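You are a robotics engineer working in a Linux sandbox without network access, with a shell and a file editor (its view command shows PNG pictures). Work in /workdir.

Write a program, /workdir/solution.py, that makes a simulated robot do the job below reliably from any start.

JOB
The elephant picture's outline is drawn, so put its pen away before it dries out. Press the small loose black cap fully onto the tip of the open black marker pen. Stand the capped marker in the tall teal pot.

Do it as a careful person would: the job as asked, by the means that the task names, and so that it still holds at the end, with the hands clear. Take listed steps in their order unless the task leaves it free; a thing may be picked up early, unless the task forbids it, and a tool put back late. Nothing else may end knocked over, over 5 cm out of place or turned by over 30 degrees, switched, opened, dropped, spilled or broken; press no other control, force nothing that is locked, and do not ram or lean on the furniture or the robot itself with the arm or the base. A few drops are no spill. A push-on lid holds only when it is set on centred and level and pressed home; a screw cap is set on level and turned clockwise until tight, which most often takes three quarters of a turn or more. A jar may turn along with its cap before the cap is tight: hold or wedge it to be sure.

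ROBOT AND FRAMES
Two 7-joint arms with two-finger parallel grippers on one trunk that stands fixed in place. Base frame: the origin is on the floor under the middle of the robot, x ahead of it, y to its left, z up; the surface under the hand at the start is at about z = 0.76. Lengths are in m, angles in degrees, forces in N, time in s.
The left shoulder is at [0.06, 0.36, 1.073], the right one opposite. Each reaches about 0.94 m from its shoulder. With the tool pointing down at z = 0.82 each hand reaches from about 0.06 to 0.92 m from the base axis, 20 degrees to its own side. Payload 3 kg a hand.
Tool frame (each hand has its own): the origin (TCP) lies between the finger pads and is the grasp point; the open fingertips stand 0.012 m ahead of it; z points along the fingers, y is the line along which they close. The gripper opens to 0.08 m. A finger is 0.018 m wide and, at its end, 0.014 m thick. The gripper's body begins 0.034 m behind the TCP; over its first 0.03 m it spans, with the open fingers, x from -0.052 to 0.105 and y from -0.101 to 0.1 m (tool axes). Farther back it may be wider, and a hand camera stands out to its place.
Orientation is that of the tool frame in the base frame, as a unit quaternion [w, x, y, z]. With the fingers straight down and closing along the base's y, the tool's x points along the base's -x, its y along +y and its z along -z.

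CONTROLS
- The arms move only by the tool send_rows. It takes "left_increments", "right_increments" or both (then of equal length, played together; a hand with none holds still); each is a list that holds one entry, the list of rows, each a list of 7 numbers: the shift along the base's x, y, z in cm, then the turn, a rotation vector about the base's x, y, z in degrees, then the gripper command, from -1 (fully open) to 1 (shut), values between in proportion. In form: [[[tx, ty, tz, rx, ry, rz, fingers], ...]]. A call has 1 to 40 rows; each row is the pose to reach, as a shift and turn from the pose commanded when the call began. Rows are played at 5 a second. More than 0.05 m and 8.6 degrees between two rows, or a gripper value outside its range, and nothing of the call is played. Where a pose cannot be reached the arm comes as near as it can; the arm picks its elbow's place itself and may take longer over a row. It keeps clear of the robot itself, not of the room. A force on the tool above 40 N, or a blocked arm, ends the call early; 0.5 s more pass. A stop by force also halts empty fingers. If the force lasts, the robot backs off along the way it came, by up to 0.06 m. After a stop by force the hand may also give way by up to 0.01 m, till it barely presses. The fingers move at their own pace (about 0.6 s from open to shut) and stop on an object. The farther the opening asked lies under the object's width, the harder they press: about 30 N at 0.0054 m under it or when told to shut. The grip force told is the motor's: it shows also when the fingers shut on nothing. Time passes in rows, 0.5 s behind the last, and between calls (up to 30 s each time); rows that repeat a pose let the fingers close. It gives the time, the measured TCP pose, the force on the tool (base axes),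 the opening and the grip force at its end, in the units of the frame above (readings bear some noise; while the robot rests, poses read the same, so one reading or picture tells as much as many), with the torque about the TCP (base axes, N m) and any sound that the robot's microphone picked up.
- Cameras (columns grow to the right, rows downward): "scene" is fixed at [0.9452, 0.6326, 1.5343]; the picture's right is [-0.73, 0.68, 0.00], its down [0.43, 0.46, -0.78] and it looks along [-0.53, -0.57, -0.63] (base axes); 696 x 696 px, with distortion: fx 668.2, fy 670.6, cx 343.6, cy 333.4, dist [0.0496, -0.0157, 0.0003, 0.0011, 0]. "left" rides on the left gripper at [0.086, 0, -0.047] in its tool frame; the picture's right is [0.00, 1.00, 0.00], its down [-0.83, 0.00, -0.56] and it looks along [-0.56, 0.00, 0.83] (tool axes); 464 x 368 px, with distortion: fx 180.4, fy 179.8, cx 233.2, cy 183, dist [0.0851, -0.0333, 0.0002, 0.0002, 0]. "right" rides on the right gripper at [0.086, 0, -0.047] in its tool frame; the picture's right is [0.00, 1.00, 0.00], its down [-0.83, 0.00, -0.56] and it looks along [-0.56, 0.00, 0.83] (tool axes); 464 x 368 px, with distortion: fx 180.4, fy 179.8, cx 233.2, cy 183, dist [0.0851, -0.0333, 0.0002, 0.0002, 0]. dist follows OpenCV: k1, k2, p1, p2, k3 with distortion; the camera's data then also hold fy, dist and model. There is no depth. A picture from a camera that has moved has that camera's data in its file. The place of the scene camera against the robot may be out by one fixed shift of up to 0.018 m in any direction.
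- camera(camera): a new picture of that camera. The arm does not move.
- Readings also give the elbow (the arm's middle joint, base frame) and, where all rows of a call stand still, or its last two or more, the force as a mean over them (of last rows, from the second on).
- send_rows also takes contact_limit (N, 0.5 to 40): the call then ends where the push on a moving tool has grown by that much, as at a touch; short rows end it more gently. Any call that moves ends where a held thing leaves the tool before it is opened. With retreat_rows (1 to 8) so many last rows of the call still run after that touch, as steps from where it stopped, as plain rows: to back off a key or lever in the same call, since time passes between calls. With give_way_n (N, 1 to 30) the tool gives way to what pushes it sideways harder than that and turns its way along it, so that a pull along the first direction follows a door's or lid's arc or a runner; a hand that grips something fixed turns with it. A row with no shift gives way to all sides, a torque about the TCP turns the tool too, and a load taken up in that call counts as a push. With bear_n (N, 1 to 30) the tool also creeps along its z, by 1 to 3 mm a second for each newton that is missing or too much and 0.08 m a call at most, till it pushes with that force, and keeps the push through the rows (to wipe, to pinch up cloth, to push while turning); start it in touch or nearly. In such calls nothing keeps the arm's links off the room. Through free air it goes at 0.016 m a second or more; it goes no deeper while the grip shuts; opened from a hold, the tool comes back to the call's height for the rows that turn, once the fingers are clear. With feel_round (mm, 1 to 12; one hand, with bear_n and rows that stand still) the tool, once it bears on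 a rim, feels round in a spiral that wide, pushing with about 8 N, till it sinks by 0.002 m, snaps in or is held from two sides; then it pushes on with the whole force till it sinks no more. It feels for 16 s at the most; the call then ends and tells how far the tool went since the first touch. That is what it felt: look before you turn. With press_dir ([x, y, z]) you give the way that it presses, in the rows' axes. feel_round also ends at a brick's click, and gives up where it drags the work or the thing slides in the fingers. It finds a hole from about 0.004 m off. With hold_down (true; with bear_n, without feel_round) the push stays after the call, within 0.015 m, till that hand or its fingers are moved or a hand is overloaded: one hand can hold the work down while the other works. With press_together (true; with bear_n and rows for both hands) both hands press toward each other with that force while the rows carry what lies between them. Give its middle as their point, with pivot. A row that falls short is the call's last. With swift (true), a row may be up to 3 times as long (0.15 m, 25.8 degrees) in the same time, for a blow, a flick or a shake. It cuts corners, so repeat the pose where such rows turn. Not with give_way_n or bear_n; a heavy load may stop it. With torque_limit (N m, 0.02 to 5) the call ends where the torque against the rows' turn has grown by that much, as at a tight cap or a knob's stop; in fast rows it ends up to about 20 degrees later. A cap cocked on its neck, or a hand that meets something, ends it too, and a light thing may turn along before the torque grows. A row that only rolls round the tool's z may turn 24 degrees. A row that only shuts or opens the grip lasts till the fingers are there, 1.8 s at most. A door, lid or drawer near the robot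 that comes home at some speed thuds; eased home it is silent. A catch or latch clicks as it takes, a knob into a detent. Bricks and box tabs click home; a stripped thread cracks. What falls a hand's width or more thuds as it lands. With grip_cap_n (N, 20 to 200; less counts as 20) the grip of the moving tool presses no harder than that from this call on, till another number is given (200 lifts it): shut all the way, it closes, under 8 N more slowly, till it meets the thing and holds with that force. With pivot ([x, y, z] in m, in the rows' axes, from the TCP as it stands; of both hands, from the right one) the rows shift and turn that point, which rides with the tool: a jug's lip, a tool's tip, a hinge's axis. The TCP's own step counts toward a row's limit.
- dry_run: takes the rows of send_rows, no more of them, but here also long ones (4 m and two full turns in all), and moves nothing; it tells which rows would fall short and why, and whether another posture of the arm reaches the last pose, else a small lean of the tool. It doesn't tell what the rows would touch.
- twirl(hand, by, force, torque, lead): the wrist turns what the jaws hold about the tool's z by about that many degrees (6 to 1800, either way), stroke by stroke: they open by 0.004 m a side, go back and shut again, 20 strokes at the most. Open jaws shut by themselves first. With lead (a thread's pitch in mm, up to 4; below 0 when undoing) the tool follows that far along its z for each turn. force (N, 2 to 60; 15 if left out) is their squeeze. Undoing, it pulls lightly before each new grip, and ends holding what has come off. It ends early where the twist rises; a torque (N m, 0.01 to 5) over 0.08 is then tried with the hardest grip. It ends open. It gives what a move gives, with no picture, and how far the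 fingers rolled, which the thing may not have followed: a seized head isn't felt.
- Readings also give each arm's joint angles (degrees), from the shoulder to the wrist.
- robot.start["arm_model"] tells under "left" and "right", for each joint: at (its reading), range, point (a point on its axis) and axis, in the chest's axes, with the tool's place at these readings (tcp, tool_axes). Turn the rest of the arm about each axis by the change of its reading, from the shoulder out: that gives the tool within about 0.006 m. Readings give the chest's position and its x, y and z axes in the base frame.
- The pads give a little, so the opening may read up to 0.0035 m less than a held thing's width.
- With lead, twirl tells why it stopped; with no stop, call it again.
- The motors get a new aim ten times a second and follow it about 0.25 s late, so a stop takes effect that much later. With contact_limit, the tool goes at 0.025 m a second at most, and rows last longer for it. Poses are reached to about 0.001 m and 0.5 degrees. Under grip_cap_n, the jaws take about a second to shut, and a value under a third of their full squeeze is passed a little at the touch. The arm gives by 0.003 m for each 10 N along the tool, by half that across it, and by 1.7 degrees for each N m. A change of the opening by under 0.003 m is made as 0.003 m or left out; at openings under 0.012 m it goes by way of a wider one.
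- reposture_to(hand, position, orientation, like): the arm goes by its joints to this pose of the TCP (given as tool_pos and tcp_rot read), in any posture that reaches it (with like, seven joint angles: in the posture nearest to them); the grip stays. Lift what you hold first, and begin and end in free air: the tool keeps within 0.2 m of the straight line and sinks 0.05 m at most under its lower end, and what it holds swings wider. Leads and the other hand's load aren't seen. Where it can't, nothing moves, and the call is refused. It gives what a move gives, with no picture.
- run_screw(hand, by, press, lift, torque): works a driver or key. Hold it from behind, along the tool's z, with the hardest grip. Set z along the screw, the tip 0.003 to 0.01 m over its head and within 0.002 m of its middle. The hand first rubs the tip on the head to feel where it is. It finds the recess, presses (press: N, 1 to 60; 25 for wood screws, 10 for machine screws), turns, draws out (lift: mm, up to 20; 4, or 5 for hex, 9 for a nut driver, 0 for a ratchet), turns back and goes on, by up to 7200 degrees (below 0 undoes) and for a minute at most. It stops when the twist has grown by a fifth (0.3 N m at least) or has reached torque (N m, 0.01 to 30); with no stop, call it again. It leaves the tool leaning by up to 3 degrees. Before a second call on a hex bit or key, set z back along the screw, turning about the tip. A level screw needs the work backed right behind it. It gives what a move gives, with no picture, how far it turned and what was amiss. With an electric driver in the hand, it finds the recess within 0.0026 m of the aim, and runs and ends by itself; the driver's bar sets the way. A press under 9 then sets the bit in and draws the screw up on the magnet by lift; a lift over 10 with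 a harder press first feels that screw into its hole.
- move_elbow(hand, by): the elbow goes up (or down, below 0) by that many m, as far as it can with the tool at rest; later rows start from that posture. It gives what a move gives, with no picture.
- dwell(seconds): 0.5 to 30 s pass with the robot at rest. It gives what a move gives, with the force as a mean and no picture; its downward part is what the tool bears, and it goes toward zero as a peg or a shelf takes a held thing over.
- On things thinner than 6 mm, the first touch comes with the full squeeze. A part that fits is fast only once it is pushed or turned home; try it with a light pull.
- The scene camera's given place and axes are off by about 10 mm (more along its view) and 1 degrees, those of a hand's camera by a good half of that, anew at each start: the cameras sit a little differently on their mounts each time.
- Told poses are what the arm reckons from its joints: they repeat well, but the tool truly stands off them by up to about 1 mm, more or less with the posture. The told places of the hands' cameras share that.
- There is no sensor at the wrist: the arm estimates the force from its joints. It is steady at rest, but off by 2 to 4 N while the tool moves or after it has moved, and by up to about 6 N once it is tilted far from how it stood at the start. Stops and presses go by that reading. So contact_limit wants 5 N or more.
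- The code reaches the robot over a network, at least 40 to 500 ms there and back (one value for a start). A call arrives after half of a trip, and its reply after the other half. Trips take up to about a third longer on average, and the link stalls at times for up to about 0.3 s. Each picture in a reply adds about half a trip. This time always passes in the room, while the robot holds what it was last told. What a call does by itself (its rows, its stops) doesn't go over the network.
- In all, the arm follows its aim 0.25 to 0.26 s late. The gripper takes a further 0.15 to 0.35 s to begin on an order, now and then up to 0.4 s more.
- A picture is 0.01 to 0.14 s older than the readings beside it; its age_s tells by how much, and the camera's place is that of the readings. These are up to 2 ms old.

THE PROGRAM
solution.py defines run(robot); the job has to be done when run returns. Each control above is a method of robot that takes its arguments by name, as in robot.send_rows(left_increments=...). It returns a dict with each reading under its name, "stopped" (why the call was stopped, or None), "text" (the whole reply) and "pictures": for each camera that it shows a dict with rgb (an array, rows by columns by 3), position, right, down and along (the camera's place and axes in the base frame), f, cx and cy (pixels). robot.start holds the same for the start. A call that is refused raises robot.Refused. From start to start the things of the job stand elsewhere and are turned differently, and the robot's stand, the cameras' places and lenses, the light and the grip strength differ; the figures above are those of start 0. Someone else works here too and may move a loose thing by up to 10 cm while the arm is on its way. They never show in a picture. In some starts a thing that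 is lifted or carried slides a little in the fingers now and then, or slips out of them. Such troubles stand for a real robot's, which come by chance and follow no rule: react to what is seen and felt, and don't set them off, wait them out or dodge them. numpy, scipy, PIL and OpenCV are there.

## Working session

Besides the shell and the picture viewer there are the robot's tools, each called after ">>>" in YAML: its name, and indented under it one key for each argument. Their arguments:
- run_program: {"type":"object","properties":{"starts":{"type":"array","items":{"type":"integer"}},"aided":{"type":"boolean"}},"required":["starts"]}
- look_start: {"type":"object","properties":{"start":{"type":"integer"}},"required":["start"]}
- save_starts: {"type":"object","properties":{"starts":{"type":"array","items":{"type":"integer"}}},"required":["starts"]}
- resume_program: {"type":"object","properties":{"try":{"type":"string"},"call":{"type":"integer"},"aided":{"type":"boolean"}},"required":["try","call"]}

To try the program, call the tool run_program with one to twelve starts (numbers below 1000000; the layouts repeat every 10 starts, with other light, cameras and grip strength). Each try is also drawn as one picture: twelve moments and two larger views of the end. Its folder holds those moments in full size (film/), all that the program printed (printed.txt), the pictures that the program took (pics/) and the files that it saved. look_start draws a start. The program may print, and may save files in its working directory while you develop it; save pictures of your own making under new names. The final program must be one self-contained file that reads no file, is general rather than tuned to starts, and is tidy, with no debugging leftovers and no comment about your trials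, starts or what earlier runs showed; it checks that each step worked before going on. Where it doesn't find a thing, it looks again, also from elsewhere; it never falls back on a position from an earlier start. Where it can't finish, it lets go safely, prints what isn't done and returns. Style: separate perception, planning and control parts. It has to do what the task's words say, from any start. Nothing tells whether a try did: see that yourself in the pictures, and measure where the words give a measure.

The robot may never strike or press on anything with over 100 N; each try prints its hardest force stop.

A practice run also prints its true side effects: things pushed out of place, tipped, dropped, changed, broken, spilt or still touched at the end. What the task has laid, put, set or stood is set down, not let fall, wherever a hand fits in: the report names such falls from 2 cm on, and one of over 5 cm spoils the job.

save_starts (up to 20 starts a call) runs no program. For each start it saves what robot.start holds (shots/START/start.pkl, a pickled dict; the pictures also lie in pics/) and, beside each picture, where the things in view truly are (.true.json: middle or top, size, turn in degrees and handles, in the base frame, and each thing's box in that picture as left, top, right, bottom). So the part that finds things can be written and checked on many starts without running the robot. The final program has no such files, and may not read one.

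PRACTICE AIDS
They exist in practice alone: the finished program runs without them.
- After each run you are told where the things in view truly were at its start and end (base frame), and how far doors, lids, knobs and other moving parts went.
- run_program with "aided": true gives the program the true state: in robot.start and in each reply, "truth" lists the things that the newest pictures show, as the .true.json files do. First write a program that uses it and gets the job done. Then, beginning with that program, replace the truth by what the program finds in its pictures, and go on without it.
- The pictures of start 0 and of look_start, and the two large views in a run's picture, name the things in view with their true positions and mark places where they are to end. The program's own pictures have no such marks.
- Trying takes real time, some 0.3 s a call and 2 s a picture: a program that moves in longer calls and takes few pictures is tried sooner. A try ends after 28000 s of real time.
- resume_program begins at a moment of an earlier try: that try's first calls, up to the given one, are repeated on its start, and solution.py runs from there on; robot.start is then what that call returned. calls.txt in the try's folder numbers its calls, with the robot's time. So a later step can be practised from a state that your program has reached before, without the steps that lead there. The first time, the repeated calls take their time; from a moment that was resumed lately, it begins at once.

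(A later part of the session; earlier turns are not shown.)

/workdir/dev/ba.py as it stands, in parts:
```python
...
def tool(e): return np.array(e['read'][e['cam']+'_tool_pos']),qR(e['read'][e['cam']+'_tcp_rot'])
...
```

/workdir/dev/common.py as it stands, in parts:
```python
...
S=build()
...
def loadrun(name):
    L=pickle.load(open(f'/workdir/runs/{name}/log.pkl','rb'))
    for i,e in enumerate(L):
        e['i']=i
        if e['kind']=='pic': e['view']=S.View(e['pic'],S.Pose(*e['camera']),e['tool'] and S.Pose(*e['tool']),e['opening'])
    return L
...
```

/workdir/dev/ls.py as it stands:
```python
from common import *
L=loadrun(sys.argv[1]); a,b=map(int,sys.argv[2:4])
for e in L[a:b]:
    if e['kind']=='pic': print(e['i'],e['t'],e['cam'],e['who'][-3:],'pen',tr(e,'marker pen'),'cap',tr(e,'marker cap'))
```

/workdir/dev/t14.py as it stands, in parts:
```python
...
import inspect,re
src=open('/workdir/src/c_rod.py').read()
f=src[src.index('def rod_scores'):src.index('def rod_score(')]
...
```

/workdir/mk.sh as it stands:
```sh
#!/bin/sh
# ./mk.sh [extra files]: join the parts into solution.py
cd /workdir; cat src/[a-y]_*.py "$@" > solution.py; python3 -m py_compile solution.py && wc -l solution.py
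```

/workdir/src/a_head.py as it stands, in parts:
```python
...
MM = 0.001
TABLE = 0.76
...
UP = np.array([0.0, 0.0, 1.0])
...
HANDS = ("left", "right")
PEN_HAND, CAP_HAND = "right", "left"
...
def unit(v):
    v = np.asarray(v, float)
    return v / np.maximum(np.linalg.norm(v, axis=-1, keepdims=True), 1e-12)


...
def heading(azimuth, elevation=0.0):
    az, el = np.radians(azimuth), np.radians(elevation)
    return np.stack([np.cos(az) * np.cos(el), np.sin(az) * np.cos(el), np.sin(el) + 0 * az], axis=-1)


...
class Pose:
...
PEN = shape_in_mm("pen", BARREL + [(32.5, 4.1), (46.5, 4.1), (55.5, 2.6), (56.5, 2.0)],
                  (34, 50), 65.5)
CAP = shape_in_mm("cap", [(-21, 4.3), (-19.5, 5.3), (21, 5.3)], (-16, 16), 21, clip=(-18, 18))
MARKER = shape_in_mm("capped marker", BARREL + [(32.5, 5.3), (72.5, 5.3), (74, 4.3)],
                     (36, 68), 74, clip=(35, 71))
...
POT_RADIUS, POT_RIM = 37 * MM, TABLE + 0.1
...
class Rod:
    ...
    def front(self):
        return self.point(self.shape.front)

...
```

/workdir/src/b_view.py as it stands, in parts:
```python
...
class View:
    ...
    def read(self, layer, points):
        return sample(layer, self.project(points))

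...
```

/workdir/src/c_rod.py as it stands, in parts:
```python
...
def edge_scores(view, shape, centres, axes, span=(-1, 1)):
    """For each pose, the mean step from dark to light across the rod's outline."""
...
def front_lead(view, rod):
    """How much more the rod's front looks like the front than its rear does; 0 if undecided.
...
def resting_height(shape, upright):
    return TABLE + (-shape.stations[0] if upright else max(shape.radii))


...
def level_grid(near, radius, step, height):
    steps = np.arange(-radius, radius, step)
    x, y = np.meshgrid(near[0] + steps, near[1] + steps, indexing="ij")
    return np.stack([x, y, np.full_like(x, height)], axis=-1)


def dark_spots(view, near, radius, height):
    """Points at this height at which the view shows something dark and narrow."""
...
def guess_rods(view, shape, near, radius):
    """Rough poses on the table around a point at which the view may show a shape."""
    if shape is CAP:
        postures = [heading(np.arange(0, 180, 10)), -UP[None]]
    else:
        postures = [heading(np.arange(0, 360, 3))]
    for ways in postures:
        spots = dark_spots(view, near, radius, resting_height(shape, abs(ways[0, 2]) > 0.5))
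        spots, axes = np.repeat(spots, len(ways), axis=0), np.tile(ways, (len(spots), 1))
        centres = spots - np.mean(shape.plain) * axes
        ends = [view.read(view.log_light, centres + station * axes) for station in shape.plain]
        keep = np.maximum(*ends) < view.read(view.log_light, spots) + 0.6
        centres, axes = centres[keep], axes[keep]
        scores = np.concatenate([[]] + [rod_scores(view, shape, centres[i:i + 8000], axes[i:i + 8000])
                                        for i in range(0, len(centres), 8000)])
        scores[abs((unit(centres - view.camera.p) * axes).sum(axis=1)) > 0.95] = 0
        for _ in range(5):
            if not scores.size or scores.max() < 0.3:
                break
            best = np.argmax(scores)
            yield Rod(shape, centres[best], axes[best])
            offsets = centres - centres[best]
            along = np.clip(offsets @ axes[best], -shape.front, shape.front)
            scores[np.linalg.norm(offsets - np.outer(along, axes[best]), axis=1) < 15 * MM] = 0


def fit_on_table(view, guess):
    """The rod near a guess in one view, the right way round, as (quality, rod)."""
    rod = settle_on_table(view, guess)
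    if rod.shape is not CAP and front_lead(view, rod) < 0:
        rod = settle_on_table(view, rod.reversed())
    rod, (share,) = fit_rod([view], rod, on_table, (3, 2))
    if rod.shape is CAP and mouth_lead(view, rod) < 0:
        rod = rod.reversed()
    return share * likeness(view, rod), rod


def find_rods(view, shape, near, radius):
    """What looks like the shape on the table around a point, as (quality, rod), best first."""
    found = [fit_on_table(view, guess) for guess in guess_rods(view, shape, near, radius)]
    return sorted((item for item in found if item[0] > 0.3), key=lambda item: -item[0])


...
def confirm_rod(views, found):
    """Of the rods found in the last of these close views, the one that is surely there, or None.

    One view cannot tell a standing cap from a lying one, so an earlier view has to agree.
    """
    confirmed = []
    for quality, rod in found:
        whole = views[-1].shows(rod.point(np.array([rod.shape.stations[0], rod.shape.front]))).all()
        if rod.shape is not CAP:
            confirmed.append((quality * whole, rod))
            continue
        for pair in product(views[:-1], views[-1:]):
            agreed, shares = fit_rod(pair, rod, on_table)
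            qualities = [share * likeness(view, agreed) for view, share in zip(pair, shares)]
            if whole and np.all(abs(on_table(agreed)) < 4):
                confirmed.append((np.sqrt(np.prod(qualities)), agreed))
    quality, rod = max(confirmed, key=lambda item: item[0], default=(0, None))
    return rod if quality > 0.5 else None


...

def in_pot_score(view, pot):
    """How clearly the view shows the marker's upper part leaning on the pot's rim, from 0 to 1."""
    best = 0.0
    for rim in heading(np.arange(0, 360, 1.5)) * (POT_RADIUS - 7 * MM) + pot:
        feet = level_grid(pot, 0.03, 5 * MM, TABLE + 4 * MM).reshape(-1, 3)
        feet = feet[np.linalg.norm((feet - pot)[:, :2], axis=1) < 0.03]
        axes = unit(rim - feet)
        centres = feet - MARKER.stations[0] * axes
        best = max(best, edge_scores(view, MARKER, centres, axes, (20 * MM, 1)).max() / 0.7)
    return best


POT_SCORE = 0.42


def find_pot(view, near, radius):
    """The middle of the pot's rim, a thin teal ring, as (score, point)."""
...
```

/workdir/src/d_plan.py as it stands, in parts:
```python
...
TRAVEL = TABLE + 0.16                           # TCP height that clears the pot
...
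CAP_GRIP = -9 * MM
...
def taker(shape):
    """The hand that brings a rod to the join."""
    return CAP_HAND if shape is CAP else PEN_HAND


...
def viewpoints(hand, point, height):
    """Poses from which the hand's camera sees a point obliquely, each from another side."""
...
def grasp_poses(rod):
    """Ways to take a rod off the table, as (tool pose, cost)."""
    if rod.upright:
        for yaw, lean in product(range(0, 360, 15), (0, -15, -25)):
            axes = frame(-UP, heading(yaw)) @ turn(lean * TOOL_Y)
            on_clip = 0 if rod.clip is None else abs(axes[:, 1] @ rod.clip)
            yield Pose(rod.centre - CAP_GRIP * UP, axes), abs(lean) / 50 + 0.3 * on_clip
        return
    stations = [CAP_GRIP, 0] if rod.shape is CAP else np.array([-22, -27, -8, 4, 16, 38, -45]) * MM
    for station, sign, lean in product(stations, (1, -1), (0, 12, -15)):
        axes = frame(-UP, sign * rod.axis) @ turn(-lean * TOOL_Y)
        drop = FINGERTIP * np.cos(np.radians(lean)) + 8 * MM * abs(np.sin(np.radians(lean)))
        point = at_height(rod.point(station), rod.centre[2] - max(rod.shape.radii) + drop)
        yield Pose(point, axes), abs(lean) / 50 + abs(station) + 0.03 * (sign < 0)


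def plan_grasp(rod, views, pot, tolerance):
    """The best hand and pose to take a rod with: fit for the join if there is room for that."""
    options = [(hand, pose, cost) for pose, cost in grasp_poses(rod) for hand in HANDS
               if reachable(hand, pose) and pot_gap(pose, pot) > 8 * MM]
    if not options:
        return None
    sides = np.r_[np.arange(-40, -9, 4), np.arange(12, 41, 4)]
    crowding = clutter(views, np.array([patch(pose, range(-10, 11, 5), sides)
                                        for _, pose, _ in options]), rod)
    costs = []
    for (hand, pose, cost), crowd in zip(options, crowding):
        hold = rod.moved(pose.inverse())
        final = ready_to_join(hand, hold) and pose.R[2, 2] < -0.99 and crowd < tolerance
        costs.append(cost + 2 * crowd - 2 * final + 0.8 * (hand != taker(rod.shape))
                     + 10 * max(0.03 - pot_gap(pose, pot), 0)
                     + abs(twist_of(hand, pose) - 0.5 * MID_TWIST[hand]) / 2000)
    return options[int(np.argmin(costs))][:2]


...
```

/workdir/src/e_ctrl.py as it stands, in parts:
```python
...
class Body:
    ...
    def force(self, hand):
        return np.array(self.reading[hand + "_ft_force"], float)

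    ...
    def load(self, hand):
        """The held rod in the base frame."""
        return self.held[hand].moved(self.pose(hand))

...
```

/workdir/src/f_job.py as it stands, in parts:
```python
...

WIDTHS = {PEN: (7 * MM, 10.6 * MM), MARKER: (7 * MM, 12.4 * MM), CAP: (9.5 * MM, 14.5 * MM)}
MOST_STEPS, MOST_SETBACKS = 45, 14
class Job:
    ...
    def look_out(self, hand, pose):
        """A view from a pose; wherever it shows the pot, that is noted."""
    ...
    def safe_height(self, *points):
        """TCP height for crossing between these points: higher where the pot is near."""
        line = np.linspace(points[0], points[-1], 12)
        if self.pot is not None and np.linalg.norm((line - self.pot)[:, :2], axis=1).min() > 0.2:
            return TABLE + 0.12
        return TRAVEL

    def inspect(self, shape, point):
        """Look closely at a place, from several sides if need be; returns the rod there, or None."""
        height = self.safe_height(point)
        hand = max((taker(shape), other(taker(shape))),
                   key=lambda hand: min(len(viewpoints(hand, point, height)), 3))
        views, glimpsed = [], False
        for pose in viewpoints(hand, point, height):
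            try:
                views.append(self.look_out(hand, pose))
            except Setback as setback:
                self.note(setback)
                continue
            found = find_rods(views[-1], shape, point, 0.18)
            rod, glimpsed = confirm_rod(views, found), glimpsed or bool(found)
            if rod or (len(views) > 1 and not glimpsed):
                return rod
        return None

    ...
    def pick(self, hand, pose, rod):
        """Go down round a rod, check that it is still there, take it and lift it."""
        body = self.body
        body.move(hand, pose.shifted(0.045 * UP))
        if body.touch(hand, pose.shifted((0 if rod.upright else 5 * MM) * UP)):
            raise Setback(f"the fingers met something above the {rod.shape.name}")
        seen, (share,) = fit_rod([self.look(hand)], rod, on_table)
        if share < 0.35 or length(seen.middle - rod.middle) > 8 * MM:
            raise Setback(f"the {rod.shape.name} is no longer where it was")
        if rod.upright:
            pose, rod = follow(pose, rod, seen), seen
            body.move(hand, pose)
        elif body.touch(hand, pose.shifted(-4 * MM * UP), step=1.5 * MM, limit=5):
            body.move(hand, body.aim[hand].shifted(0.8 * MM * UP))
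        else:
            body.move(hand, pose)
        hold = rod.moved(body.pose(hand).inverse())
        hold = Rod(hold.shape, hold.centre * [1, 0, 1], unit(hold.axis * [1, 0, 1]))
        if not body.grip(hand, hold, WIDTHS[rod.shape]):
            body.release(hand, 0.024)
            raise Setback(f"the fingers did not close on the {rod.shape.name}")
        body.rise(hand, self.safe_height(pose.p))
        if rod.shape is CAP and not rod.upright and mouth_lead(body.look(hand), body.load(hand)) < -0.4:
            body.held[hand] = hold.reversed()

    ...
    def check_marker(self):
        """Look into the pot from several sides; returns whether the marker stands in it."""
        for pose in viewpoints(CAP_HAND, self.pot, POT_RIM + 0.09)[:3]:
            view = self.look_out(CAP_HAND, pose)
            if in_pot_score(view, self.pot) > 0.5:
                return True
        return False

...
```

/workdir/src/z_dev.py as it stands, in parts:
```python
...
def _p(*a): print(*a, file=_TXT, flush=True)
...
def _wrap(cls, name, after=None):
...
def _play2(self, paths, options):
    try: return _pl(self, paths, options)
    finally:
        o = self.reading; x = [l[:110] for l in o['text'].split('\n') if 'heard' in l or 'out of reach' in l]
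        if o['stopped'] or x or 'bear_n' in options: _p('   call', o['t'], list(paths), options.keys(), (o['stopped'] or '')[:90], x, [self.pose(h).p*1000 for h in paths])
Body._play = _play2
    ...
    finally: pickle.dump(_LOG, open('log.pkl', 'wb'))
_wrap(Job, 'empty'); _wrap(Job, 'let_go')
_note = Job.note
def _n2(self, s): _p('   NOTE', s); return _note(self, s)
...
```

View /tmp/m.png

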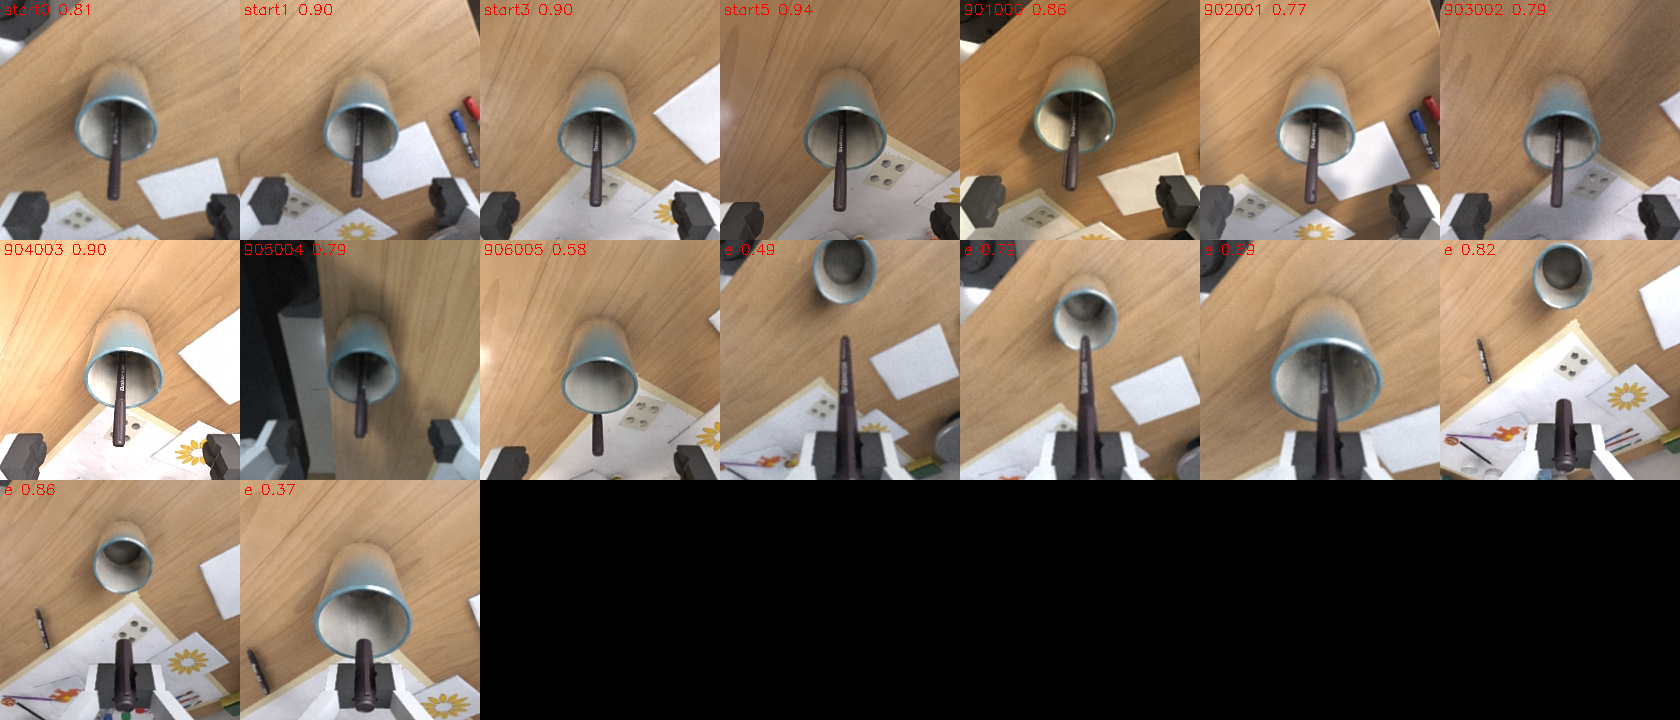

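```bash
cd /workdir && python3 - <<'EOF'
def edit(p, *pairs):
    s=open(p).read()
    for a,b in pairs:
        assert s.count(a)==1, (p,a,s.count(a))
        s=s.replace(a,b)
    open(p,'w').write(s)
s=open('src/c_rod.py').read()
old=s[s.index('def in_pot_score'):s.index('POT_SCORE = ')]
edit('src/c_rod.py',(old,'''def in_pot_score(view, pot):
    """How clearly the view shows the marker both inside the pot and above its rim, from 0 to 1."""
    feet = level_grid(pot, 0.028, 7 * MM, TABLE + 4 * MM).reshape(-1, 3)
    rims = np.concatenate([pot + heading(np.arange(0, 360, 2)) * (POT_RADIUS - inset * MM)
                           for inset in (4, 7, 10)])
    best = 0.0
    for foot in feet[np.linalg.norm((feet - pot)[:, :2], axis=1) < 0.03]:
        axes = unit(rims - foot)
        inside, above = (edge_scores(view, MARKER, foot - MARKER.stations[0] * axes, axes, span)
                         for span in ((0, 26 * MM), (40 * MM, 1)))
        best = max(best, np.minimum(inside, above).max() / 0.7)
    return best


'''),
("""    if shape is CAP:
        postures = [heading(np.arange(0, 180, 10)), -UP[None]]
    else:
        postures = [heading(np.arange(0, 360, 3))]
    for ways in postures:
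        spots = dark_spots(view, near, radius, resting_height(shape, abs(ways[0, 2]) > 0.5))
""","""    postures = {PEN: [heading(np.arange(0, 360, 3))],
                MARKER: [heading(np.arange(0, 360, 3)), UP[None]],
                CAP: [heading(np.arange(0, 180, 10)), -UP[None]]}
    for ways in postures[shape]:
        height = resting_height(shape, abs(ways[0, 2]) > 0.5) + np.mean(shape.plain) * ways[0, 2]
        spots = dark_spots(view, near, radius, height)
"""),
("    if rod.shape is not CAP and front_lead(view, rod) < 0:","    if rod.shape is not CAP and not rod.upright and front_lead(view, rod) < 0:"),
("        if rod.shape is not CAP:\n            confirmed","        if rod.shape is not CAP and not rod.upright:\n            confirmed"),
("One view cannot tell a standing cap from a lying one, so an earlier view has to agree.","One view cannot tell how a cap lies or how far off a standing thing is: two have to agree."),
)
edit('src/d_plan.py',
("""    if rod.upright:
        for yaw, lean""","""    if rod.upright:
        point = max(rod.front, rod.point(rod.shape.stations[0]), key=lambda end: end[2])
        point = point - (CAP.front + CAP_GRIP) * UP
        for yaw, lean"""),
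("yield Pose(rod.centre - CAP_GRIP * UP, axes)","yield Pose(point, axes)"),
("""        costs.append(cost + 2 * crowd - 2 * final + 0.8 * (hand != taker(rod.shape))""",
"""        own_hand = CAP_HAND if rod.upright else taker(rod.shape)
        costs.append(cost + 2 * crowd - 2 * final + 0.8 * (hand != own_hand)"""))
edit('src/f_job.py',
("MARKER: (7 * MM, 12.4 * MM)","MARKER: (7 * MM, 14.5 * MM)"),
("        height = self.safe_height(point)\n        hand = max","        height = TRAVEL + 0.02 if shape is MARKER else self.safe_height(point)\n        hand = max"),
("""        for pose in viewpoints(CAP_HAND, self.pot, POT_RIM + 0.09)[:3]:
            view = self.look_out(CAP_HAND, pose)
            if in_pot_score(view, self.pot) > 0.5:
                return True
        return False""","""        sightings = 0
        for pose in viewpoints(CAP_HAND, self.pot, POT_RIM + 0.09):
            sightings += in_pot_score(self.look_out(CAP_HAND, pose), self.pot) > 0.45
            if sightings == 2:
                return True
        return False"""))
EOF
cd dev; cat > t29.py <<'EOF'
from common import *
for d in sorted(glob.glob('../runs/00[89]*')+glob.glob('../runs/011*')):
    L=loadrun(d.split('/')[-1])
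    for e in L:
        if e['kind']=='pic' and 'check_marker' in e['who']:
            v=e['view']; sc,p=S.find_pot(v,v.tool.p,0.15); t=time.time()
            print(d[-6:],[round(S.in_pot_score(v,p+np.array(o)*1e-3),2) for o in ((0,0,0),(2,0,0),(0,2,0),(-2,-2,0))],round(time.time()-t,1))
L=loadrun('011_start905004')
for i in range(19,27):
    e=L[i]; v=e['view']
    print(i,e['who'][-3:],[(round(q,2),(r.centre*1000).round(),r.axis.round(2)) for q,r in S.find_rods(v,S.MARKER,np.array([0.6,0]),0.18)])
print(S.confirm_rod([L[19]['view'],L[20]['view']],S.find_rods(L[20]['view'],S.MARKER,np.array([0.6,0]),0.18)))
EOF
python3 t29.py
```

```text
start0 [np.float64(0.84), np.float64(0.74), np.float64(0.79), np.float64(0.71)] 1.5
start1 [np.float64(0.82), np.float64(0.8), np.float64(0.81), np.float64(0.83)] 1.5
start3 [np.float64(0.8), np.float64(0.84), np.float64(0.78), np.float64(0.81)] 1.5
start5 [np.float64(0.92), np.float64(0.9), np.float64(0.77), np.float64(0.87)] 1.5
901000 [np.float64(0.82), np.float64(0.78), np.float64(0.82), np.float64(0.75)] 1.6
902001 [np.float64(0.82), np.float64(0.74), np.float64(0.78), np.float64(0.79)] 1.5
903002 [np.float64(0.78), np.float64(0.85), np.float64(0.77), np.float64(0.87)] 1.5
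904003 [np.float64(0.87), np.float64(0.89), np.float64(0.81), np.float64(0.9)] 1.5
905004 [np.float64(0.79), np.float64(0.78), np.float64(0.56), np.float64(0.74)] 1.6
906005 [np.float64(0.43), np.float64(0.44), np.float64(0.28), np.float64(0.46)] 1.6
19 ['inspect', 'look_out', 'look'] [(np.float64(0.88), array([584., -55., 824.]), array([0., 0., 1.])), (np.float64(0.88), array([584., -55., 824.]), array([0., 0., 1.]))]
20 ['inspect', 'look_out', 'look'] [(np.float64(0.96), array([583., -55., 824.]), array([-0.01,  0.  ,  1.  ])), (np.float64(0.95), array([583., -55., 824.]), array([-0.01,  0.  ,  1.  ]))]
21 ['find', 'look_out', 'look'] [(np.float64(0.72), array([583., -54., 826.]), array([0., 0., 1.])), (np.float64(0.72), array([583., -54., 826.]), array([0., 0., 1.])), (np.float64(0.61), array([570., -40., 825.]), array([0., 0., 1.]))]
22 ['find', 'look_out', 'look'] [(np.float64(0.94), array([582., -56., 825.]), array([-0.,  0.,  1.])), (np.float64(0.94), array([582., -56., 825.]), array([-0.,  0.,  1.])), (np.float64(0.88), array([586., -53., 825.]), array([-0.,  0.,  1.])), (np.float64(0.52), array([640., -15., 765.]), array([-0.82, -0.57, -0.  ]))]
23 ['inspect', 'look_out', 'look'] [(np.float64(0.71), array([583., -53., 826.]), array([-0.01,  0.  ,  1.  ])), (np.float64(0.69), array([582., -53., 826.]), array([-0.,  0.,  1.]))]
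24 ['inspect', 'look_out', 'look'] [(np.float64(0.67), array([584., -57., 826.]), array([-0.01, -0.01,  1.  ])), (np.float64(0.67), array([584., -57., 826.]), array([-0.01, -0.01,  1.  ])), (np.float64(0.65), array([584., -57., 825.]), array([-0.01, -0.  ,  1.  ]))]
25 ['find', 'look_out', 'look'] []
26 ['find', 'look_out', 'look'] [(np.float64(0.53), array([ 598., -123.,  765.]), array([-0.21,  0.98, -0.  ]))]
Rod(shape=Shape(name='capped marker', stations=(np.float64(-0.0655), np.float64(-0.0645), np.float64(-0.06), np.float64(-0.059000000000000004), np.float64(0.0315), np.float64(0.0325), np.float64(0.0725), np.float64(0.074)), radii=(np.float64(0.0036000000000000003), np.float64(0.0040999999999999995), np.float64(0.0040999999999999995), np.float64(0.00475), np.float64(0.00475), np.float64(0.0053), np.float64(0.0053), np.float64(0.0043)), plain=(np.float64(0.036000000000000004), np.float64(0.068)), clip=(np.float64(0.035), np.float64(0.07100000000000001)), front=0.074), centre=array([ 0.58, -0.05,  0.82]), axis=array([-0.01,  0.  ,  1.  ]), clip=array([-0.06, -1.  ,  0.  ]))
```

```bash
cd /workdir && python3 - <<'EOF'
def edit(p, *pairs):
    s=open(p).read()
    for a,b in pairs:
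        assert s.count(a)==1, (p,a,s.count(a))
        s=s.replace(a,b)
    open(p,'w').write(s)
edit('src/f_job.py',("self.pot) > 0.45","self.pot) > 0.55"))
edit('src/d_plan.py',("""    options = [(hand, pose, cost) for pose, cost in grasp_poses(rod) for hand in HANDS
""","""    if rod.front[2] > POT_RIM:
        pot = None
    options = [(hand, pose, cost) for pose, cost in grasp_poses(rod) for hand in HANDS
"""))
edit('src/z_dev.py',("        if o['stopped'] or x or","        if any(f.name == 'press' for f in traceback.extract_stack()) and self.held['right']: _p('   push', round(float(self.force('left') @ self.load('right').axis), 1), round(float(self.force('right') @ self.load('right').axis), 1))\n        if o['stopped'] or x or"),
("_wrap(Job, 'empty'); _wrap(Job, 'let_go')\n",""))
EOF
./mk.sh src/z_dev.py src/z_fault.py
```

```text
1734 solution.py
```

>>> run_program:
  starts: [906005,907006,908007,909008,910009]
  aided: true

```text
start 906005: the program ran to its end; ended at 272 s after 154 calls; force stops 0; side effects: none; picture: runs/012_start906005/film.png
truly, at the start (base frame, m): marker pen middle [0.743, -0.08, 0.765], turned 75.0 degrees; brush pot middle [0.495, 0.188, 0.81], turned 116.0 degrees; flat paintbrush middle [0.668, -0.304, 0.767], turned 45.0 degrees; stick-on mirror middle [0.632, 0.118, 0.762], turned -90.0 degrees; marker cap middle [0.57, -0.039, 0.781], turned -90.0 degrees; stick-on mirror middle [0.659, 0.124, 0.762], turned -90.0 degrees; tape roll middle [0.63, -0.387, 0.763], turned 96.0 degrees; backing card middle [0.65, 0.1, 0.76], turned -78.0 degrees; elephant picture middle [0.731, -0.221, 0.762], turned -107.0 degrees; stick-on mirror middle [0.641, 0.075, 0.762], turned -90.0 degrees; stick-on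 mirror middle [0.668, 0.081, 0.762], turned -90.0 degrees
truly, at the end (base frame, m): tape roll middle [0.63, -0.387, 0.763], turned 96.0 degrees; eraser middle [0.62, -0.5, 0.766], turned -65.0 degrees; marker cap middle [0.642, 0.484, 0.766], turned 85.0 degrees; marker cap middle [0.632, 0.51, 0.766], turned 92.0 degrees; blank board middle [0.68, 0.36, 0.762], turned -97.0 degrees; flat paintbrush middle [0.668, -0.304, 0.767], turned 45.0 degrees; blue marker pen middle [0.695, 0.48, 0.766], turned 85.0 degrees; red marker pen middle [0.685, 0.512, 0.766], turned 92.0 degrees; pencil middle [0.734, -0.392, 0.763], turned -14.0 degrees; mixing cup middle [0.75, -0.445, 0.776], turned -90.0 degrees; elephant picture middle [0.731, -0.221, 0.762], turned -107.0 degrees; dryer switch middle [0.776, -0.635, 0.81], slid to -0.0 (shut 0.0, open 0.016); rinsing glass middle [0.85, -0.455, 0.803], turned -90.0 degrees; craft dryer middle [0.769, -0.633, 0.783], turned 160.0 degrees; stick-on mirror middle [0.632, 0.118, 0.762], turned -90.0 degrees; stick-on mirror middle [0.659, 0.124, 0.762], turned -90.0 degrees
truly, parts that move: dryer switch slides from 0 (shut) to 16 (open) mm: -0 at the start, -0 to -0 on the way, -0 at the end; painting turntable turns from 0 (shut) to 360 (open) degrees: 0 at the start, 0 to 0 on the way, 0 at the end
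Trying again: the capped marker slipped out of the fingers.
Trying again: the capped marker is no longer where it was.
Not done: the marker is not in the pot, because the capped marker is nowhere to be seen.

start 907006: the program ran to its end; ended at 188 s after 124 calls; force stops 0; side effects: none; picture: runs/012_start907006/film.png
truly, at the start (base frame, m): marker pen middle [0.693, -0.13, 0.765], turned 75.0 degrees; brush pot middle [0.423, 0.087, 0.81], turned 177.0 degrees; stick-on mirror middle [0.582, 0.068, 0.762], turned -90.0 degrees; stick-on mirror middle [0.609, 0.074, 0.762], turned -90.0 degrees; backing card middle [0.6, 0.05, 0.76], turned -78.0 degrees; stick-on mirror middle [0.591, 0.025, 0.762], turned -90.0 degrees; stick-on mirror middle [0.618, 0.031, 0.762], turned -90.0 degrees; flat paintbrush middle [0.618, -0.354, 0.767], turned 45.0 degrees; elephant picture middle [0.681, -0.271, 0.762], turned -107.0 degrees; tape roll middle [0.58, -0.437, 0.763], turned 96.0 degrees; paint jar lid middle [0.722, -0.227, 0.77], turned -90.0 degrees; paint jar middle [0.707, -0.177, 0.779], turned -118.0 degrees; marker cap middle [0.52, -0.089, 0.781], turned -90.0 degrees; pencil middle [0.684, -0.442, 0.763], turned -14.0 degrees; blank board middle [0.63, 0.31, 0.762], turned -97.0 degrees; flower picture middle [0.775, 0.095, 0.762], turned -84.0 degrees
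truly, at the end (base frame, m): marker pen middle [0.427, 0.069, 0.83], turned 87.0 degrees; brush pot middle [0.423, 0.087, 0.81], turned 177.0 degrees; marker cap middle [0.582, 0.46, 0.766], turned 92.0 degrees; marker cap middle [0.592, 0.434, 0.766], turned 85.0 degrees; tape roll middle [0.58, -0.437, 0.763], turned 96.0 degrees; flat paintbrush middle [0.618, -0.354, 0.767], turned 45.0 degrees; red marker pen middle [0.635, 0.462, 0.766], turned 92.0 degrees; blue marker pen middle [0.645, 0.43, 0.766], turned 85.0 degrees; eraser middle [0.57, -0.55, 0.766], turned -65.0 degrees; blank board middle [0.63, 0.31, 0.762], turned -97.0 degrees; pencil middle [0.684, -0.442, 0.763], turned -14.0 degrees; mixing cup middle [0.7, -0.495, 0.776], turned -90.0 degrees; elephant picture middle [0.681, -0.271, 0.762], turned -107.0 degrees; rinsing glass middle [0.8, -0.505, 0.803], turned -90.0 degrees; paint jar lid middle [0.722, -0.227, 0.77], turned -90.0 degrees; paint jar middle [0.707, -0.177, 0.779], turned -118.0 degrees
Trying again: the pen is no longer where it was.
Trying again: the cap is no longer where it was.
Trying again: the pot is no longer where it was.
Done: the capped marker stands in the teal pot.

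start 908007: the program ran to its end; ended at 249 s after 139 calls; force stops 0; side effects: none; picture: runs/012_start908007/film.png
truly, at the start (base frame, m): marker pen middle [0.793, -0.08, 0.765], turned 75.0 degrees; brush pot middle [0.458, 0.314, 0.81], turned 173.0 degrees; marker cap middle [0.62, -0.039, 0.781], turned -90.0 degrees; flat paintbrush middle [0.718, -0.304, 0.767], turned 45.0 degrees; paint jar middle [0.807, -0.127, 0.779], turned -118.0 degrees; elephant picture middle [0.781, -0.221, 0.762], turned -107.0 degrees; stick-on mirror middle [0.691, 0.075, 0.762], turned -90.0 degrees; paint jar lid middle [0.822, -0.177, 0.77], turned -90.0 degrees; stick-on mirror middle [0.718, 0.081, 0.762], turned -90.0 degrees; backing card middle [0.7, 0.1, 0.76], turned -78.0 degrees; tape roll middle [0.68, -0.387, 0.763], turned 96.0 degrees; stick-on mirror middle [0.682, 0.118, 0.762], turned -90.0 degrees
truly, at the end (base frame, m): marker pen middle [0.472, 0.299, 0.831], turned 119.0 degrees; brush pot middle [0.458, 0.314, 0.81], turned 173.0 degrees; marker cap middle [0.482, 0.29, 0.882], turned -179.0 degrees; tape roll middle [0.68, -0.387, 0.763], turned 96.0 degrees; eraser middle [0.67, -0.5, 0.766], turned -65.0 degrees; marker cap middle [0.692, 0.484, 0.766], turned 85.0 degrees; marker cap middle [0.682, 0.51, 0.766], turned 92.0 degrees; blank board middle [0.73, 0.36, 0.762], turned -97.0 degrees; flat paintbrush middle [0.718, -0.304, 0.767], turned 45.0 degrees; blue marker pen middle [0.745, 0.48, 0.766], turned 85.0 degrees; red marker pen middle [0.735, 0.512, 0.766], turned 92.0 degrees; pencil middle [0.784, -0.392, 0.763], turned -14.0 degrees; mixing cup middle [0.8, -0.445, 0.776], turned -90.0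 degrees; elephant picture middle [0.781, -0.221, 0.762], turned -107.0 degrees; stick-on mirror middle [0.682, 0.118, 0.762], turned -90.0 degrees; dryer switch middle [0.826, -0.635, 0.81], slid to -0.0 (shut 0.0, open 0.016)
truly, parts that move: dryer switch slides from 0 (shut) to 16 (open) mm: -0 at the start, -0 to -0 on the way, -0 at the end
Trying again: the cap slipped out of the fingers.
Trying again: the right hand did not get where it should (out of reach).
Done: the capped marker stands in the teal pot.

start 909008: the program ran to its end; ended at 128 s after 83 calls; force stops 0; side effects: none; picture: runs/012_start909008/film.png
truly, at the start (base frame, m): marker pen middle [0.693, -0.18, 0.765], turned 75.0 degrees; brush pot middle [0.406, 0.256, 0.81], turned 4.0 degrees; blank board middle [0.63, 0.26, 0.762], turned -97.0 degrees; marker cap middle [0.592, 0.384, 0.766], turned 85.0 degrees; marker cap middle [0.582, 0.41, 0.766], turned 92.0 degrees; marker cap middle [0.52, -0.139, 0.781], turned -90.0 degrees; stick-on mirror middle [0.582, 0.018, 0.762], turned -90.0 degrees; blue marker pen middle [0.645, 0.38, 0.766], turned 85.0 degrees; stick-on mirror middle [0.609, 0.024, 0.762], turned -90.0 degrees; red marker pen middle [0.635, 0.412, 0.766], turned 92.0 degrees; backing card middle [0.6, 0.0, 0.76], turned -78.0 degrees; stick-on mirror middle [0.591, -0.025, 0.762], turned -90.0 degrees; paint jar middle [0.707, -0.227, 0.779], turned -118.0 degrees; stick-on mirror middle [0.618, -0.019, 0.762], turned -90.0 degrees; flat paintbrush middle [0.618, -0.404, 0.767], turned 45.0 degrees; elephant picture middle [0.681, -0.321, 0.762], turned -107.0 degrees
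truly, at the end (base frame, m): marker pen middle [0.624, -0.104, 0.766], turned -39.0 degrees; brush pot middle [0.406, 0.256, 0.81], turned 4.0 degrees; marker cap middle [0.582, 0.41, 0.766], turned 92.0 degrees; marker cap middle [0.592, 0.384, 0.766], turned 85.0 degrees; tape roll middle [0.58, -0.487, 0.763], turned 96.0 degrees; flat paintbrush middle [0.618, -0.404, 0.767], turned 45.0 degrees; pencil middle [0.684, -0.492, 0.763], turned -14.0 degrees; eraser middle [0.57, -0.6, 0.766], turned -65.0 degrees; elephant picture middle [0.681, -0.321, 0.762], turned -107.0 degrees; blank board middle [0.63, 0.26, 0.762], turned -97.0 degrees; mixing cup middle [0.7, -0.545, 0.776], turned -90.0 degrees; paint jar lid middle [0.722, -0.277, 0.77], turned -90.0 degrees; paint jar middle [0.707, -0.227, 0.779], turned -118.0 degrees; marker cap middle [0.591, -0.145, 0.766], turned 141.0 degrees; rinsing glass middle [0.8, -0.555, 0.803], turned -90.0 degrees; paint jar lid middle [0.838, -0.348, 0.795], turned -67.0 degrees
Not done: the marker is not in the pot, because test.

start 910009: the program ran to its end; ended at 147 s after 116 calls; force stops 0; side effects: none; picture: runs/012_start910009/film.png
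truly, at the start (base frame, m): marker pen middle [0.793, -0.179, 0.765], turned 75.0 degrees; brush pot middle [0.497, 0.032, 0.81], turned -135.0 degrees; stick-on mirror middle [0.682, 0.019, 0.762], turned -90.0 degrees; stick-on mirror middle [0.709, 0.024, 0.762], turned -90.0 degrees; backing card middle [0.7, 0.0, 0.76], turned -78.0 degrees; stick-on mirror middle [0.691, -0.024, 0.762], turned -90.0 degrees; flat paintbrush middle [0.718, -0.403, 0.767], turned 45.0 degrees; tape roll middle [0.68, -0.487, 0.763], turned 96.0 degrees; stick-on mirror middle [0.718, -0.019, 0.762], turned -90.0 degrees; marker cap middle [0.62, -0.139, 0.781], turned -90.0 degrees; blank board middle [0.73, 0.26, 0.762], turned -97.0 degrees; eraser middle [0.67, -0.6, 0.766], turned -65.0 degrees; elephant picture middle [0.781, -0.321, 0.762], turned -107.0 degrees; pencil middle [0.784, -0.492, 0.763], turned -14.0 degrees
truly, at the end (base frame, m): marker pen middle [0.519, -0.361, 0.765], turned 90.0 degrees; brush pot middle [0.497, 0.032, 0.81], turned -135.0 degrees; tape roll middle [0.68, -0.487, 0.763], turned 96.0 degrees; flat paintbrush middle [0.718, -0.403, 0.767], turned 45.0 degrees; marker cap middle [0.555, -0.223, 0.766], turned -18.0 degrees; eraser middle [0.67, -0.6, 0.766], turned -65.0 degrees; blank board middle [0.73, 0.26, 0.762], turned -97.0 degrees; pencil middle [0.784, -0.492, 0.763], turned -14.0 degrees; elephant picture middle [0.781, -0.321, 0.762], turned -107.0 degrees; mixing cup middle [0.8, -0.545, 0.776], turned -90.0 degrees; paint jar lid middle [0.822, -0.277, 0.77], turned -90.0 degrees; paint jar middle [0.808, -0.227, 0.779], turned -118.0 degrees
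Trying again: the left hand did not get where it should (out of reach).
Trying again: the left hand did not get where it should (out of reach).
Trying again: the left hand did not get where it should (out of reach).
Trying again: the left hand did not get where it should (out of reach).
Trying again: the left hand did not get where it should (out of reach).
Trying again: the left hand did not get where it should (out of reach).
Trying again: the left hand did not get where it should (out of reach).
Trying again: the left hand did not get where it should (out of reach).
Trying again: the left hand did not get where it should (out of reach).
Trying again: the left hand did not get where it should (out of reach).
Trying again: the left hand did not get where it should (out of reach).
Trying again: the left hand did not get where it should (out of reach).
Trying again: the left hand did not get where it should (out of reach).
Trying again: the left hand did not get where it should (out of reach).
Trying again: the left hand did not get where it should (out of reach).
Not done: the marker is not capped or put away, because too many steps went wrong.
```

```bash
cd /workdir && for s in 906005 908007 910009; do echo == $s; cut -c1-210 runs/012_start$s/dev.txt | sed -n '/FAULT\|NOTE/,$p' | grep -v "force on the tool\|> inspect\|> hover\|> pick" | head -36; done; cd dev; python3 ls.py 012_start906005 17 40 | cut -c1-200
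```

```text
== 906005
   FAULT marker@pot
   call 120.4 ['left'] dict_keys([])  ['heard: thud'] [array([ 514.2,  151. , 1024.5])]
[122.0] ! stand_in_pot: the capped marker slipped out of the fingers
   NOTE the capped marker slipped out of the fingers
[122.0] > check_marker
   in_pot 0.41
   in_pot 0.35
   in_pot 0.3
   in_pot 0.45
   in_pot 0.42
[137.8] < check_marker False
[151.3] < inspect capped marker [517.7 148.  825.1] ax [-0.8  0.7 57.3]
[159.8] ! hover: the capped marker is no longer where it was
   NOTE the capped marker is no longer where it was
[182.8] < inspect None
[201.9] < inspect None
[224.7] < inspect None
[237.8] < inspect None
[256.1] < inspect None
== 908007
   NOTE the cap slipped out of the fingers
[114.4] < inspect cap [639.9 -51.8 765.1] ax [ 43.7 -37.   -0.1]
[122.5] < hover ('left', 'cap [640.7 -52.  765.3] ax [-44.1  36.5   0. ]', 'yaw', 140)
[133.8] < pick [('cap [9.7 0.  8.3] ax [57.3 -0.   0. ]', 0.0121), ('pen [22.3 -0.   8.8] ax [57.3  0.  -0.3]', 0.0092)]
[133.8] > meet
[144.0] > gauge
   fit_held pen [22.3 -0.   8.8] ax [57.3  0.  -0.3] -> pen [22.2 -0.2  8.8] ax [57.3 -0.7 -0.4] 0.87
   fit_held cap [9.7 0.  8.3] ax [57.3 -0.   0. ] -> cap [10.6 -0.2 10.1] ax [57.3  0.4  0.6] 0.95
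[149.8] < gauge ['cap [10.6 -0.2 10.1] ax [57.3  0.4  0.6]', 'pen [22.2 -0.2  8.8] ax [57.3 -0.7 -0.4]']
   FAULT slide
[149.8] > slide_on
   call 165.8 ['left'] dict_keys(['bear_n', 'feel_round', 'press_dir']) stopped in row 10 (left hand): it sank and bears again, or is held from two sides; the com [] [array([585.8, -41.6, 968.9])]
   call 174.2 ['left'] dict_keys(['bear_n', 'feel_round', 'press_dir']) stopped in row 10 (left hand): it sank and bears again, or is held from two sides; the com [] [array([588.8, -46.6, 961.3])]
[174.2] < slide_on None depth 29.0 F 2.5 0.9 grip 37.8 38.2
[174.2] > press
   push 5.1 -2.1
   push 6.4 -3.5
   push 7.1 -3.9
   push 8.6 -4.5
   push 9.2 -3.9
   push 10.1 -4.7
   push 12.3 -6.6
   push 14.2 -8.8
   push 15.6 -12.1
   call 185.1 ['left'] dict_keys([])  ['heard: snap'] [array([596.2, -54. , 951.9])]
[185.1] < press None depth 37.0 F 15.6 -12.1 grip 37.5 38.2
[185.1] > relax
[186.7] < relax None depth 37.1 F 0.2 -1.1 grip 38.0 38.1
[190.9] > hand_over
[190.9] > meet
   fit_held capped marker [25.8 -0.2  7.2] ax [57.1 -0.7 -4.3] -> capped marker [21.9 -0.2  9.6] ax [57.3 -0.4 -0.8] 0.95
[208.8] > pass_on
[212.0] > stand_in_pot
[212.0] > measure_marker
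[214.6] ! measure_marker: the right hand did not get where it should (out of reach)
[214.6] ! stand_in_pot: the right hand did not get where it should (out of reach)
== 910009
   FAULT mouth up
   call 85.2 ['left'] dict_keys([])  ['left hand out of reach, approached as far as the arm can: row 1 (row 1: the arm would meet the other arm; shor'] [array([ 677., -103.,  857.])]
   NOTE the left hand did not get where it should (out of reach)
   call 87.8 ['left'] dict_keys([])  ['left hand out of reach, approached as far as the arm can: row 1 (row 1: the arm would meet the other arm; shor'] [array([ 677.1, -103.8,  858.3])]
   NOTE the left hand did not get where it should (out of reach)
   call 90.9 ['left'] dict_keys([])  ['left hand out of reach, approached as far as the arm can: row 1 (row 1: the arm would meet the other arm; shor'] [array([ 677.9, -103.5,  858.2])]
   NOTE the left hand did not get where it should (out of reach)
   call 94.0 ['left'] dict_keys([])  ['left hand out of reach, approached as far as the arm can: row 1 (row 1: the arm would meet the other arm; shor'] [array([ 676.6, -103.1,  857.6])]
   NOTE the left hand did not get where it should (out of reach)
   call 96.8 ['left'] dict_keys([])  ['left hand out of reach, approached as far as the arm can: row 1 (row 1: the arm would meet the other arm; shor'] [array([ 678.3, -103.7,  857.6])]
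   NOTE the left hand did not get where it should (out of reach)
   call 99.7 ['left'] dict_keys([])  ['left hand out of reach, approached as far as the arm can: row 1 (row 1: the arm would meet the other arm; shor'] [array([ 676.7, -102.9,  857.7])]
   NOTE the left hand did not get where it should (out of reach)
   call 102.5 ['left'] dict_keys([])  ['left hand out of reach, approached as far as the arm can: row 1 (row 1: the arm would meet the other arm; shor'] [array([ 677.5, -104.2,  856.9])]
   NOTE the left hand did not get where it should (out of reach)
   call 105.2 ['left'] dict_keys([])  ['left hand out of reach, approached as far as the arm can: row 1 (row 1: the arm would meet the other arm; shor'] [array([ 677.6, -103. ,  855.3])]
   NOTE the left hand did not get where it should (out of reach)
   call 108.0 ['left'] dict_keys([])  ['left hand out of reach, approached as far as the arm can: row 1 (row 1: the arm would meet the other arm; shor'] [array([ 677.4, -103.6,  855.3])]
   NOTE the left hand did not get where it should (out of reach)
   call 111.0 ['left'] dict_keys([])  ['left hand out of reach, approached as far as the arm can: row 1 (row 1: the arm would meet the other arm; shor'] [array([ 677.3, -104.3,  856.3])]
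   NOTE the left hand did not get where it should (out of reach)
   call 113.9 ['left'] dict_keys([])  ['left hand out of reach, approached as far as the arm can: row 1 (row 1: the arm would meet the other arm; shor'] [array([ 677.1, -103. ,  854.9])]
   NOTE the left hand did not get where it should (out of reach)
   call 116.8 ['left'] dict_keys([])  ['left hand out of reach, approached as far as the arm can: row 1 (row 1: the arm would meet the other arm; shor'] [array([ 677.4, -103.7,  857.2])]
   NOTE the left hand did not get where it should (out of reach)
   call 119.5 ['left'] dict_keys([])  ['left hand out of reach, approached as far as the arm can: row 1 (row 1: the arm would meet the other arm; shor'] [array([ 677.2, -103.3,  856.8])]
   NOTE the left hand did not get where it should (out of reach)
   call 122.2 ['left'] dict_keys([])  ['left hand out of reach, approached as far as the arm can: row 1 (row 1: the arm would meet the other arm; shor'] [array([ 677.2, -103.2,  854.1])]
   NOTE the left hand did not get where it should (out of reach)
   call 125.2 ['left'] dict_keys([])  ['left hand out of reach, approached as far as the arm can: row 1 (row 1: the arm would meet the other arm; shor'] [array([ 677.9, -104. ,  857.4])]
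   NOTE the left hand did not get where it should (out of reach)
   call 127.8 ['left'] dict_keys([])  ['left hand out of reach, approached as far as the arm can: row 1 (row 1: the arm would meet the other arm; shor'] [array([ 677.3, -103.7,  859.9])]
   call 128.6 ['left'] dict_keys(['contact_limit'])  ['left hand out of reach, approached as far as the arm can: row 1 (row 1: the arm would meet the other arm; shor'] [array([ 677.2, -103.4,  858.5])]
17 115.9 left ['next_step', 'stand_in_pot', 'measure_marker'] pen [([0.604, -0.165, 0.96], 80.0, 0)] cap [([0.603, -0.164, 1.013], -57.0, 0)]
19 118.7 left ['stand_in_pot', 'locate_pot', 'look'] pen [([0.515, 0.15, 0.966], 102.0, 1)] cap [([0.514, 0.151, 1.018], -35.0, 1)]
20 123.4 left ['check_marker', 'look_out', 'look'] pen [([0.516, 0.149, 0.826], 105.0, 1)] cap [([0.515, 0.149, 0.878], -32.0, 1), ([0.642, 0.484, 0.766], 85.0, 90), ([0.632, 0.51, 0.766], 92.0, 90)]
21 126.6 left ['check_marker', 'look_out', 'look'] pen [([0.516, 0.149, 0.826], 105.0, 1)] cap [([0.515, 0.149, 0.878], -32.0, 1)]
22 128.8 left ['check_marker', 'look_out', 'look'] pen [([0.516, 0.149, 0.826], 105.0, 1)] cap [([0.515, 0.149, 0.878], -32.0, 1), ([0.642, 0.484, 0.766], 85.0, 90)]
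23 132.2 left ['check_marker', 'look_out', 'look'] pen [([0.516, 0.149, 0.826], 105.0, 1)] cap [([0.515, 0.149, 0.878], -32.0, 1), ([0.642, 0.484, 0.766], 85.0, 90), ([0.632, 0.51, 0.766], 92.0, 90)]
24 137.8 left ['check_marker', 'look_out', 'look'] pen [([0.516, 0.149, 0.826], 105.0, 1)] cap [([0.515, 0.149, 0.878], -32.0, 1)]
25 145.4 right ['inspect', 'look_out', 'look'] pen [([0.516, 0.149, 0.826], 105.0, 1)] cap [([0.515, 0.149, 0.878], -32.0, 1)]
26 149.1 right ['inspect', 'look_out', 'look'] pen [([0.516, 0.149, 0.826], 105.0, 1)] cap [([0.515, 0.149, 0.878], -32.0, 1)]
27 151.3 right ['inspect', 'look_out', 'look'] pen [([0.516, 0.149, 0.826], 105.0, 1)] cap [([0.515, 0.149, 0.878], -32.0, 1)]
28 159.8 left ['fetch', 'hover', 'look'] pen [([0.516, 0.149, 0.826], 105.0, 1)] cap [([0.515, 0.149, 0.878], -32.0, 1)]
29 167.1 right ['inspect', 'look_out', 'look'] pen [([0.516, 0.149, 0.826], 105.0, 1)] cap [([0.515, 0.149, 0.878], -32.0, 1)]
30 170.7 right ['inspect', 'look_out', 'look'] pen [([0.516, 0.149, 0.826], 105.0, 1)] cap [([0.515, 0.149, 0.878], -32.0, 1)]
31 173.1 right ['inspect', 'look_out', 'look'] pen [([0.516, 0.149, 0.826], 105.0, 1)] cap [([0.515, 0.149, 0.878], -32.0, 1)]
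32 177.1 right ['inspect', 'look_out', 'look'] pen [([0.516, 0.149, 0.826], 105.0, 1)] cap [([0.515, 0.149, 0.878], -32.0, 1)]
33 182.8 right ['inspect', 'look_out', 'look'] pen [([0.516, 0.149, 0.826], 105.0, 1)] cap [([0.515, 0.149, 0.878], -32.0, 1)]
34 190.6 left ['find', 'look_out', 'look'] pen [([0.516, 0.149, 0.826], 105.0, 1)] cap [([0.515, 0.149, 0.878], -32.0, 1)]
35 198.5 right ['inspect', 'look_out', 'look'] pen [([0.516, 0.149, 0.826], 105.0, 1)] cap [([0.515, 0.149, 0.878], -32.0, 1)]
36 201.9 right ['inspect', 'look_out', 'look'] pen [([0.516, 0.149, 0.826], 105.0, 1)] cap [([0.515, 0.149, 0.878], -32.0, 1)]
37 205.7 right ['find', 'look_out', 'look'] pen [([0.516, 0.149, 0.826], 105.0, 1)] cap [([0.515, 0.149, 0.878], -32.0, 1)]
38 209.2 right ['find', 'look_out', 'look'] pen [([0.516, 0.149, 0.826], 105.0, 1)] cap [([0.515, 0.149, 0.878], -32.0, 1)]
39 217.0 left ['find', 'look_out', 'look'] pen [([0.516, 0.149, 0.826], 105.0, 1)] cap [([0.515, 0.149, 0.878], -32.0, 1), ([0.642, 0.484, 0.766], 85.0, 90)]
```

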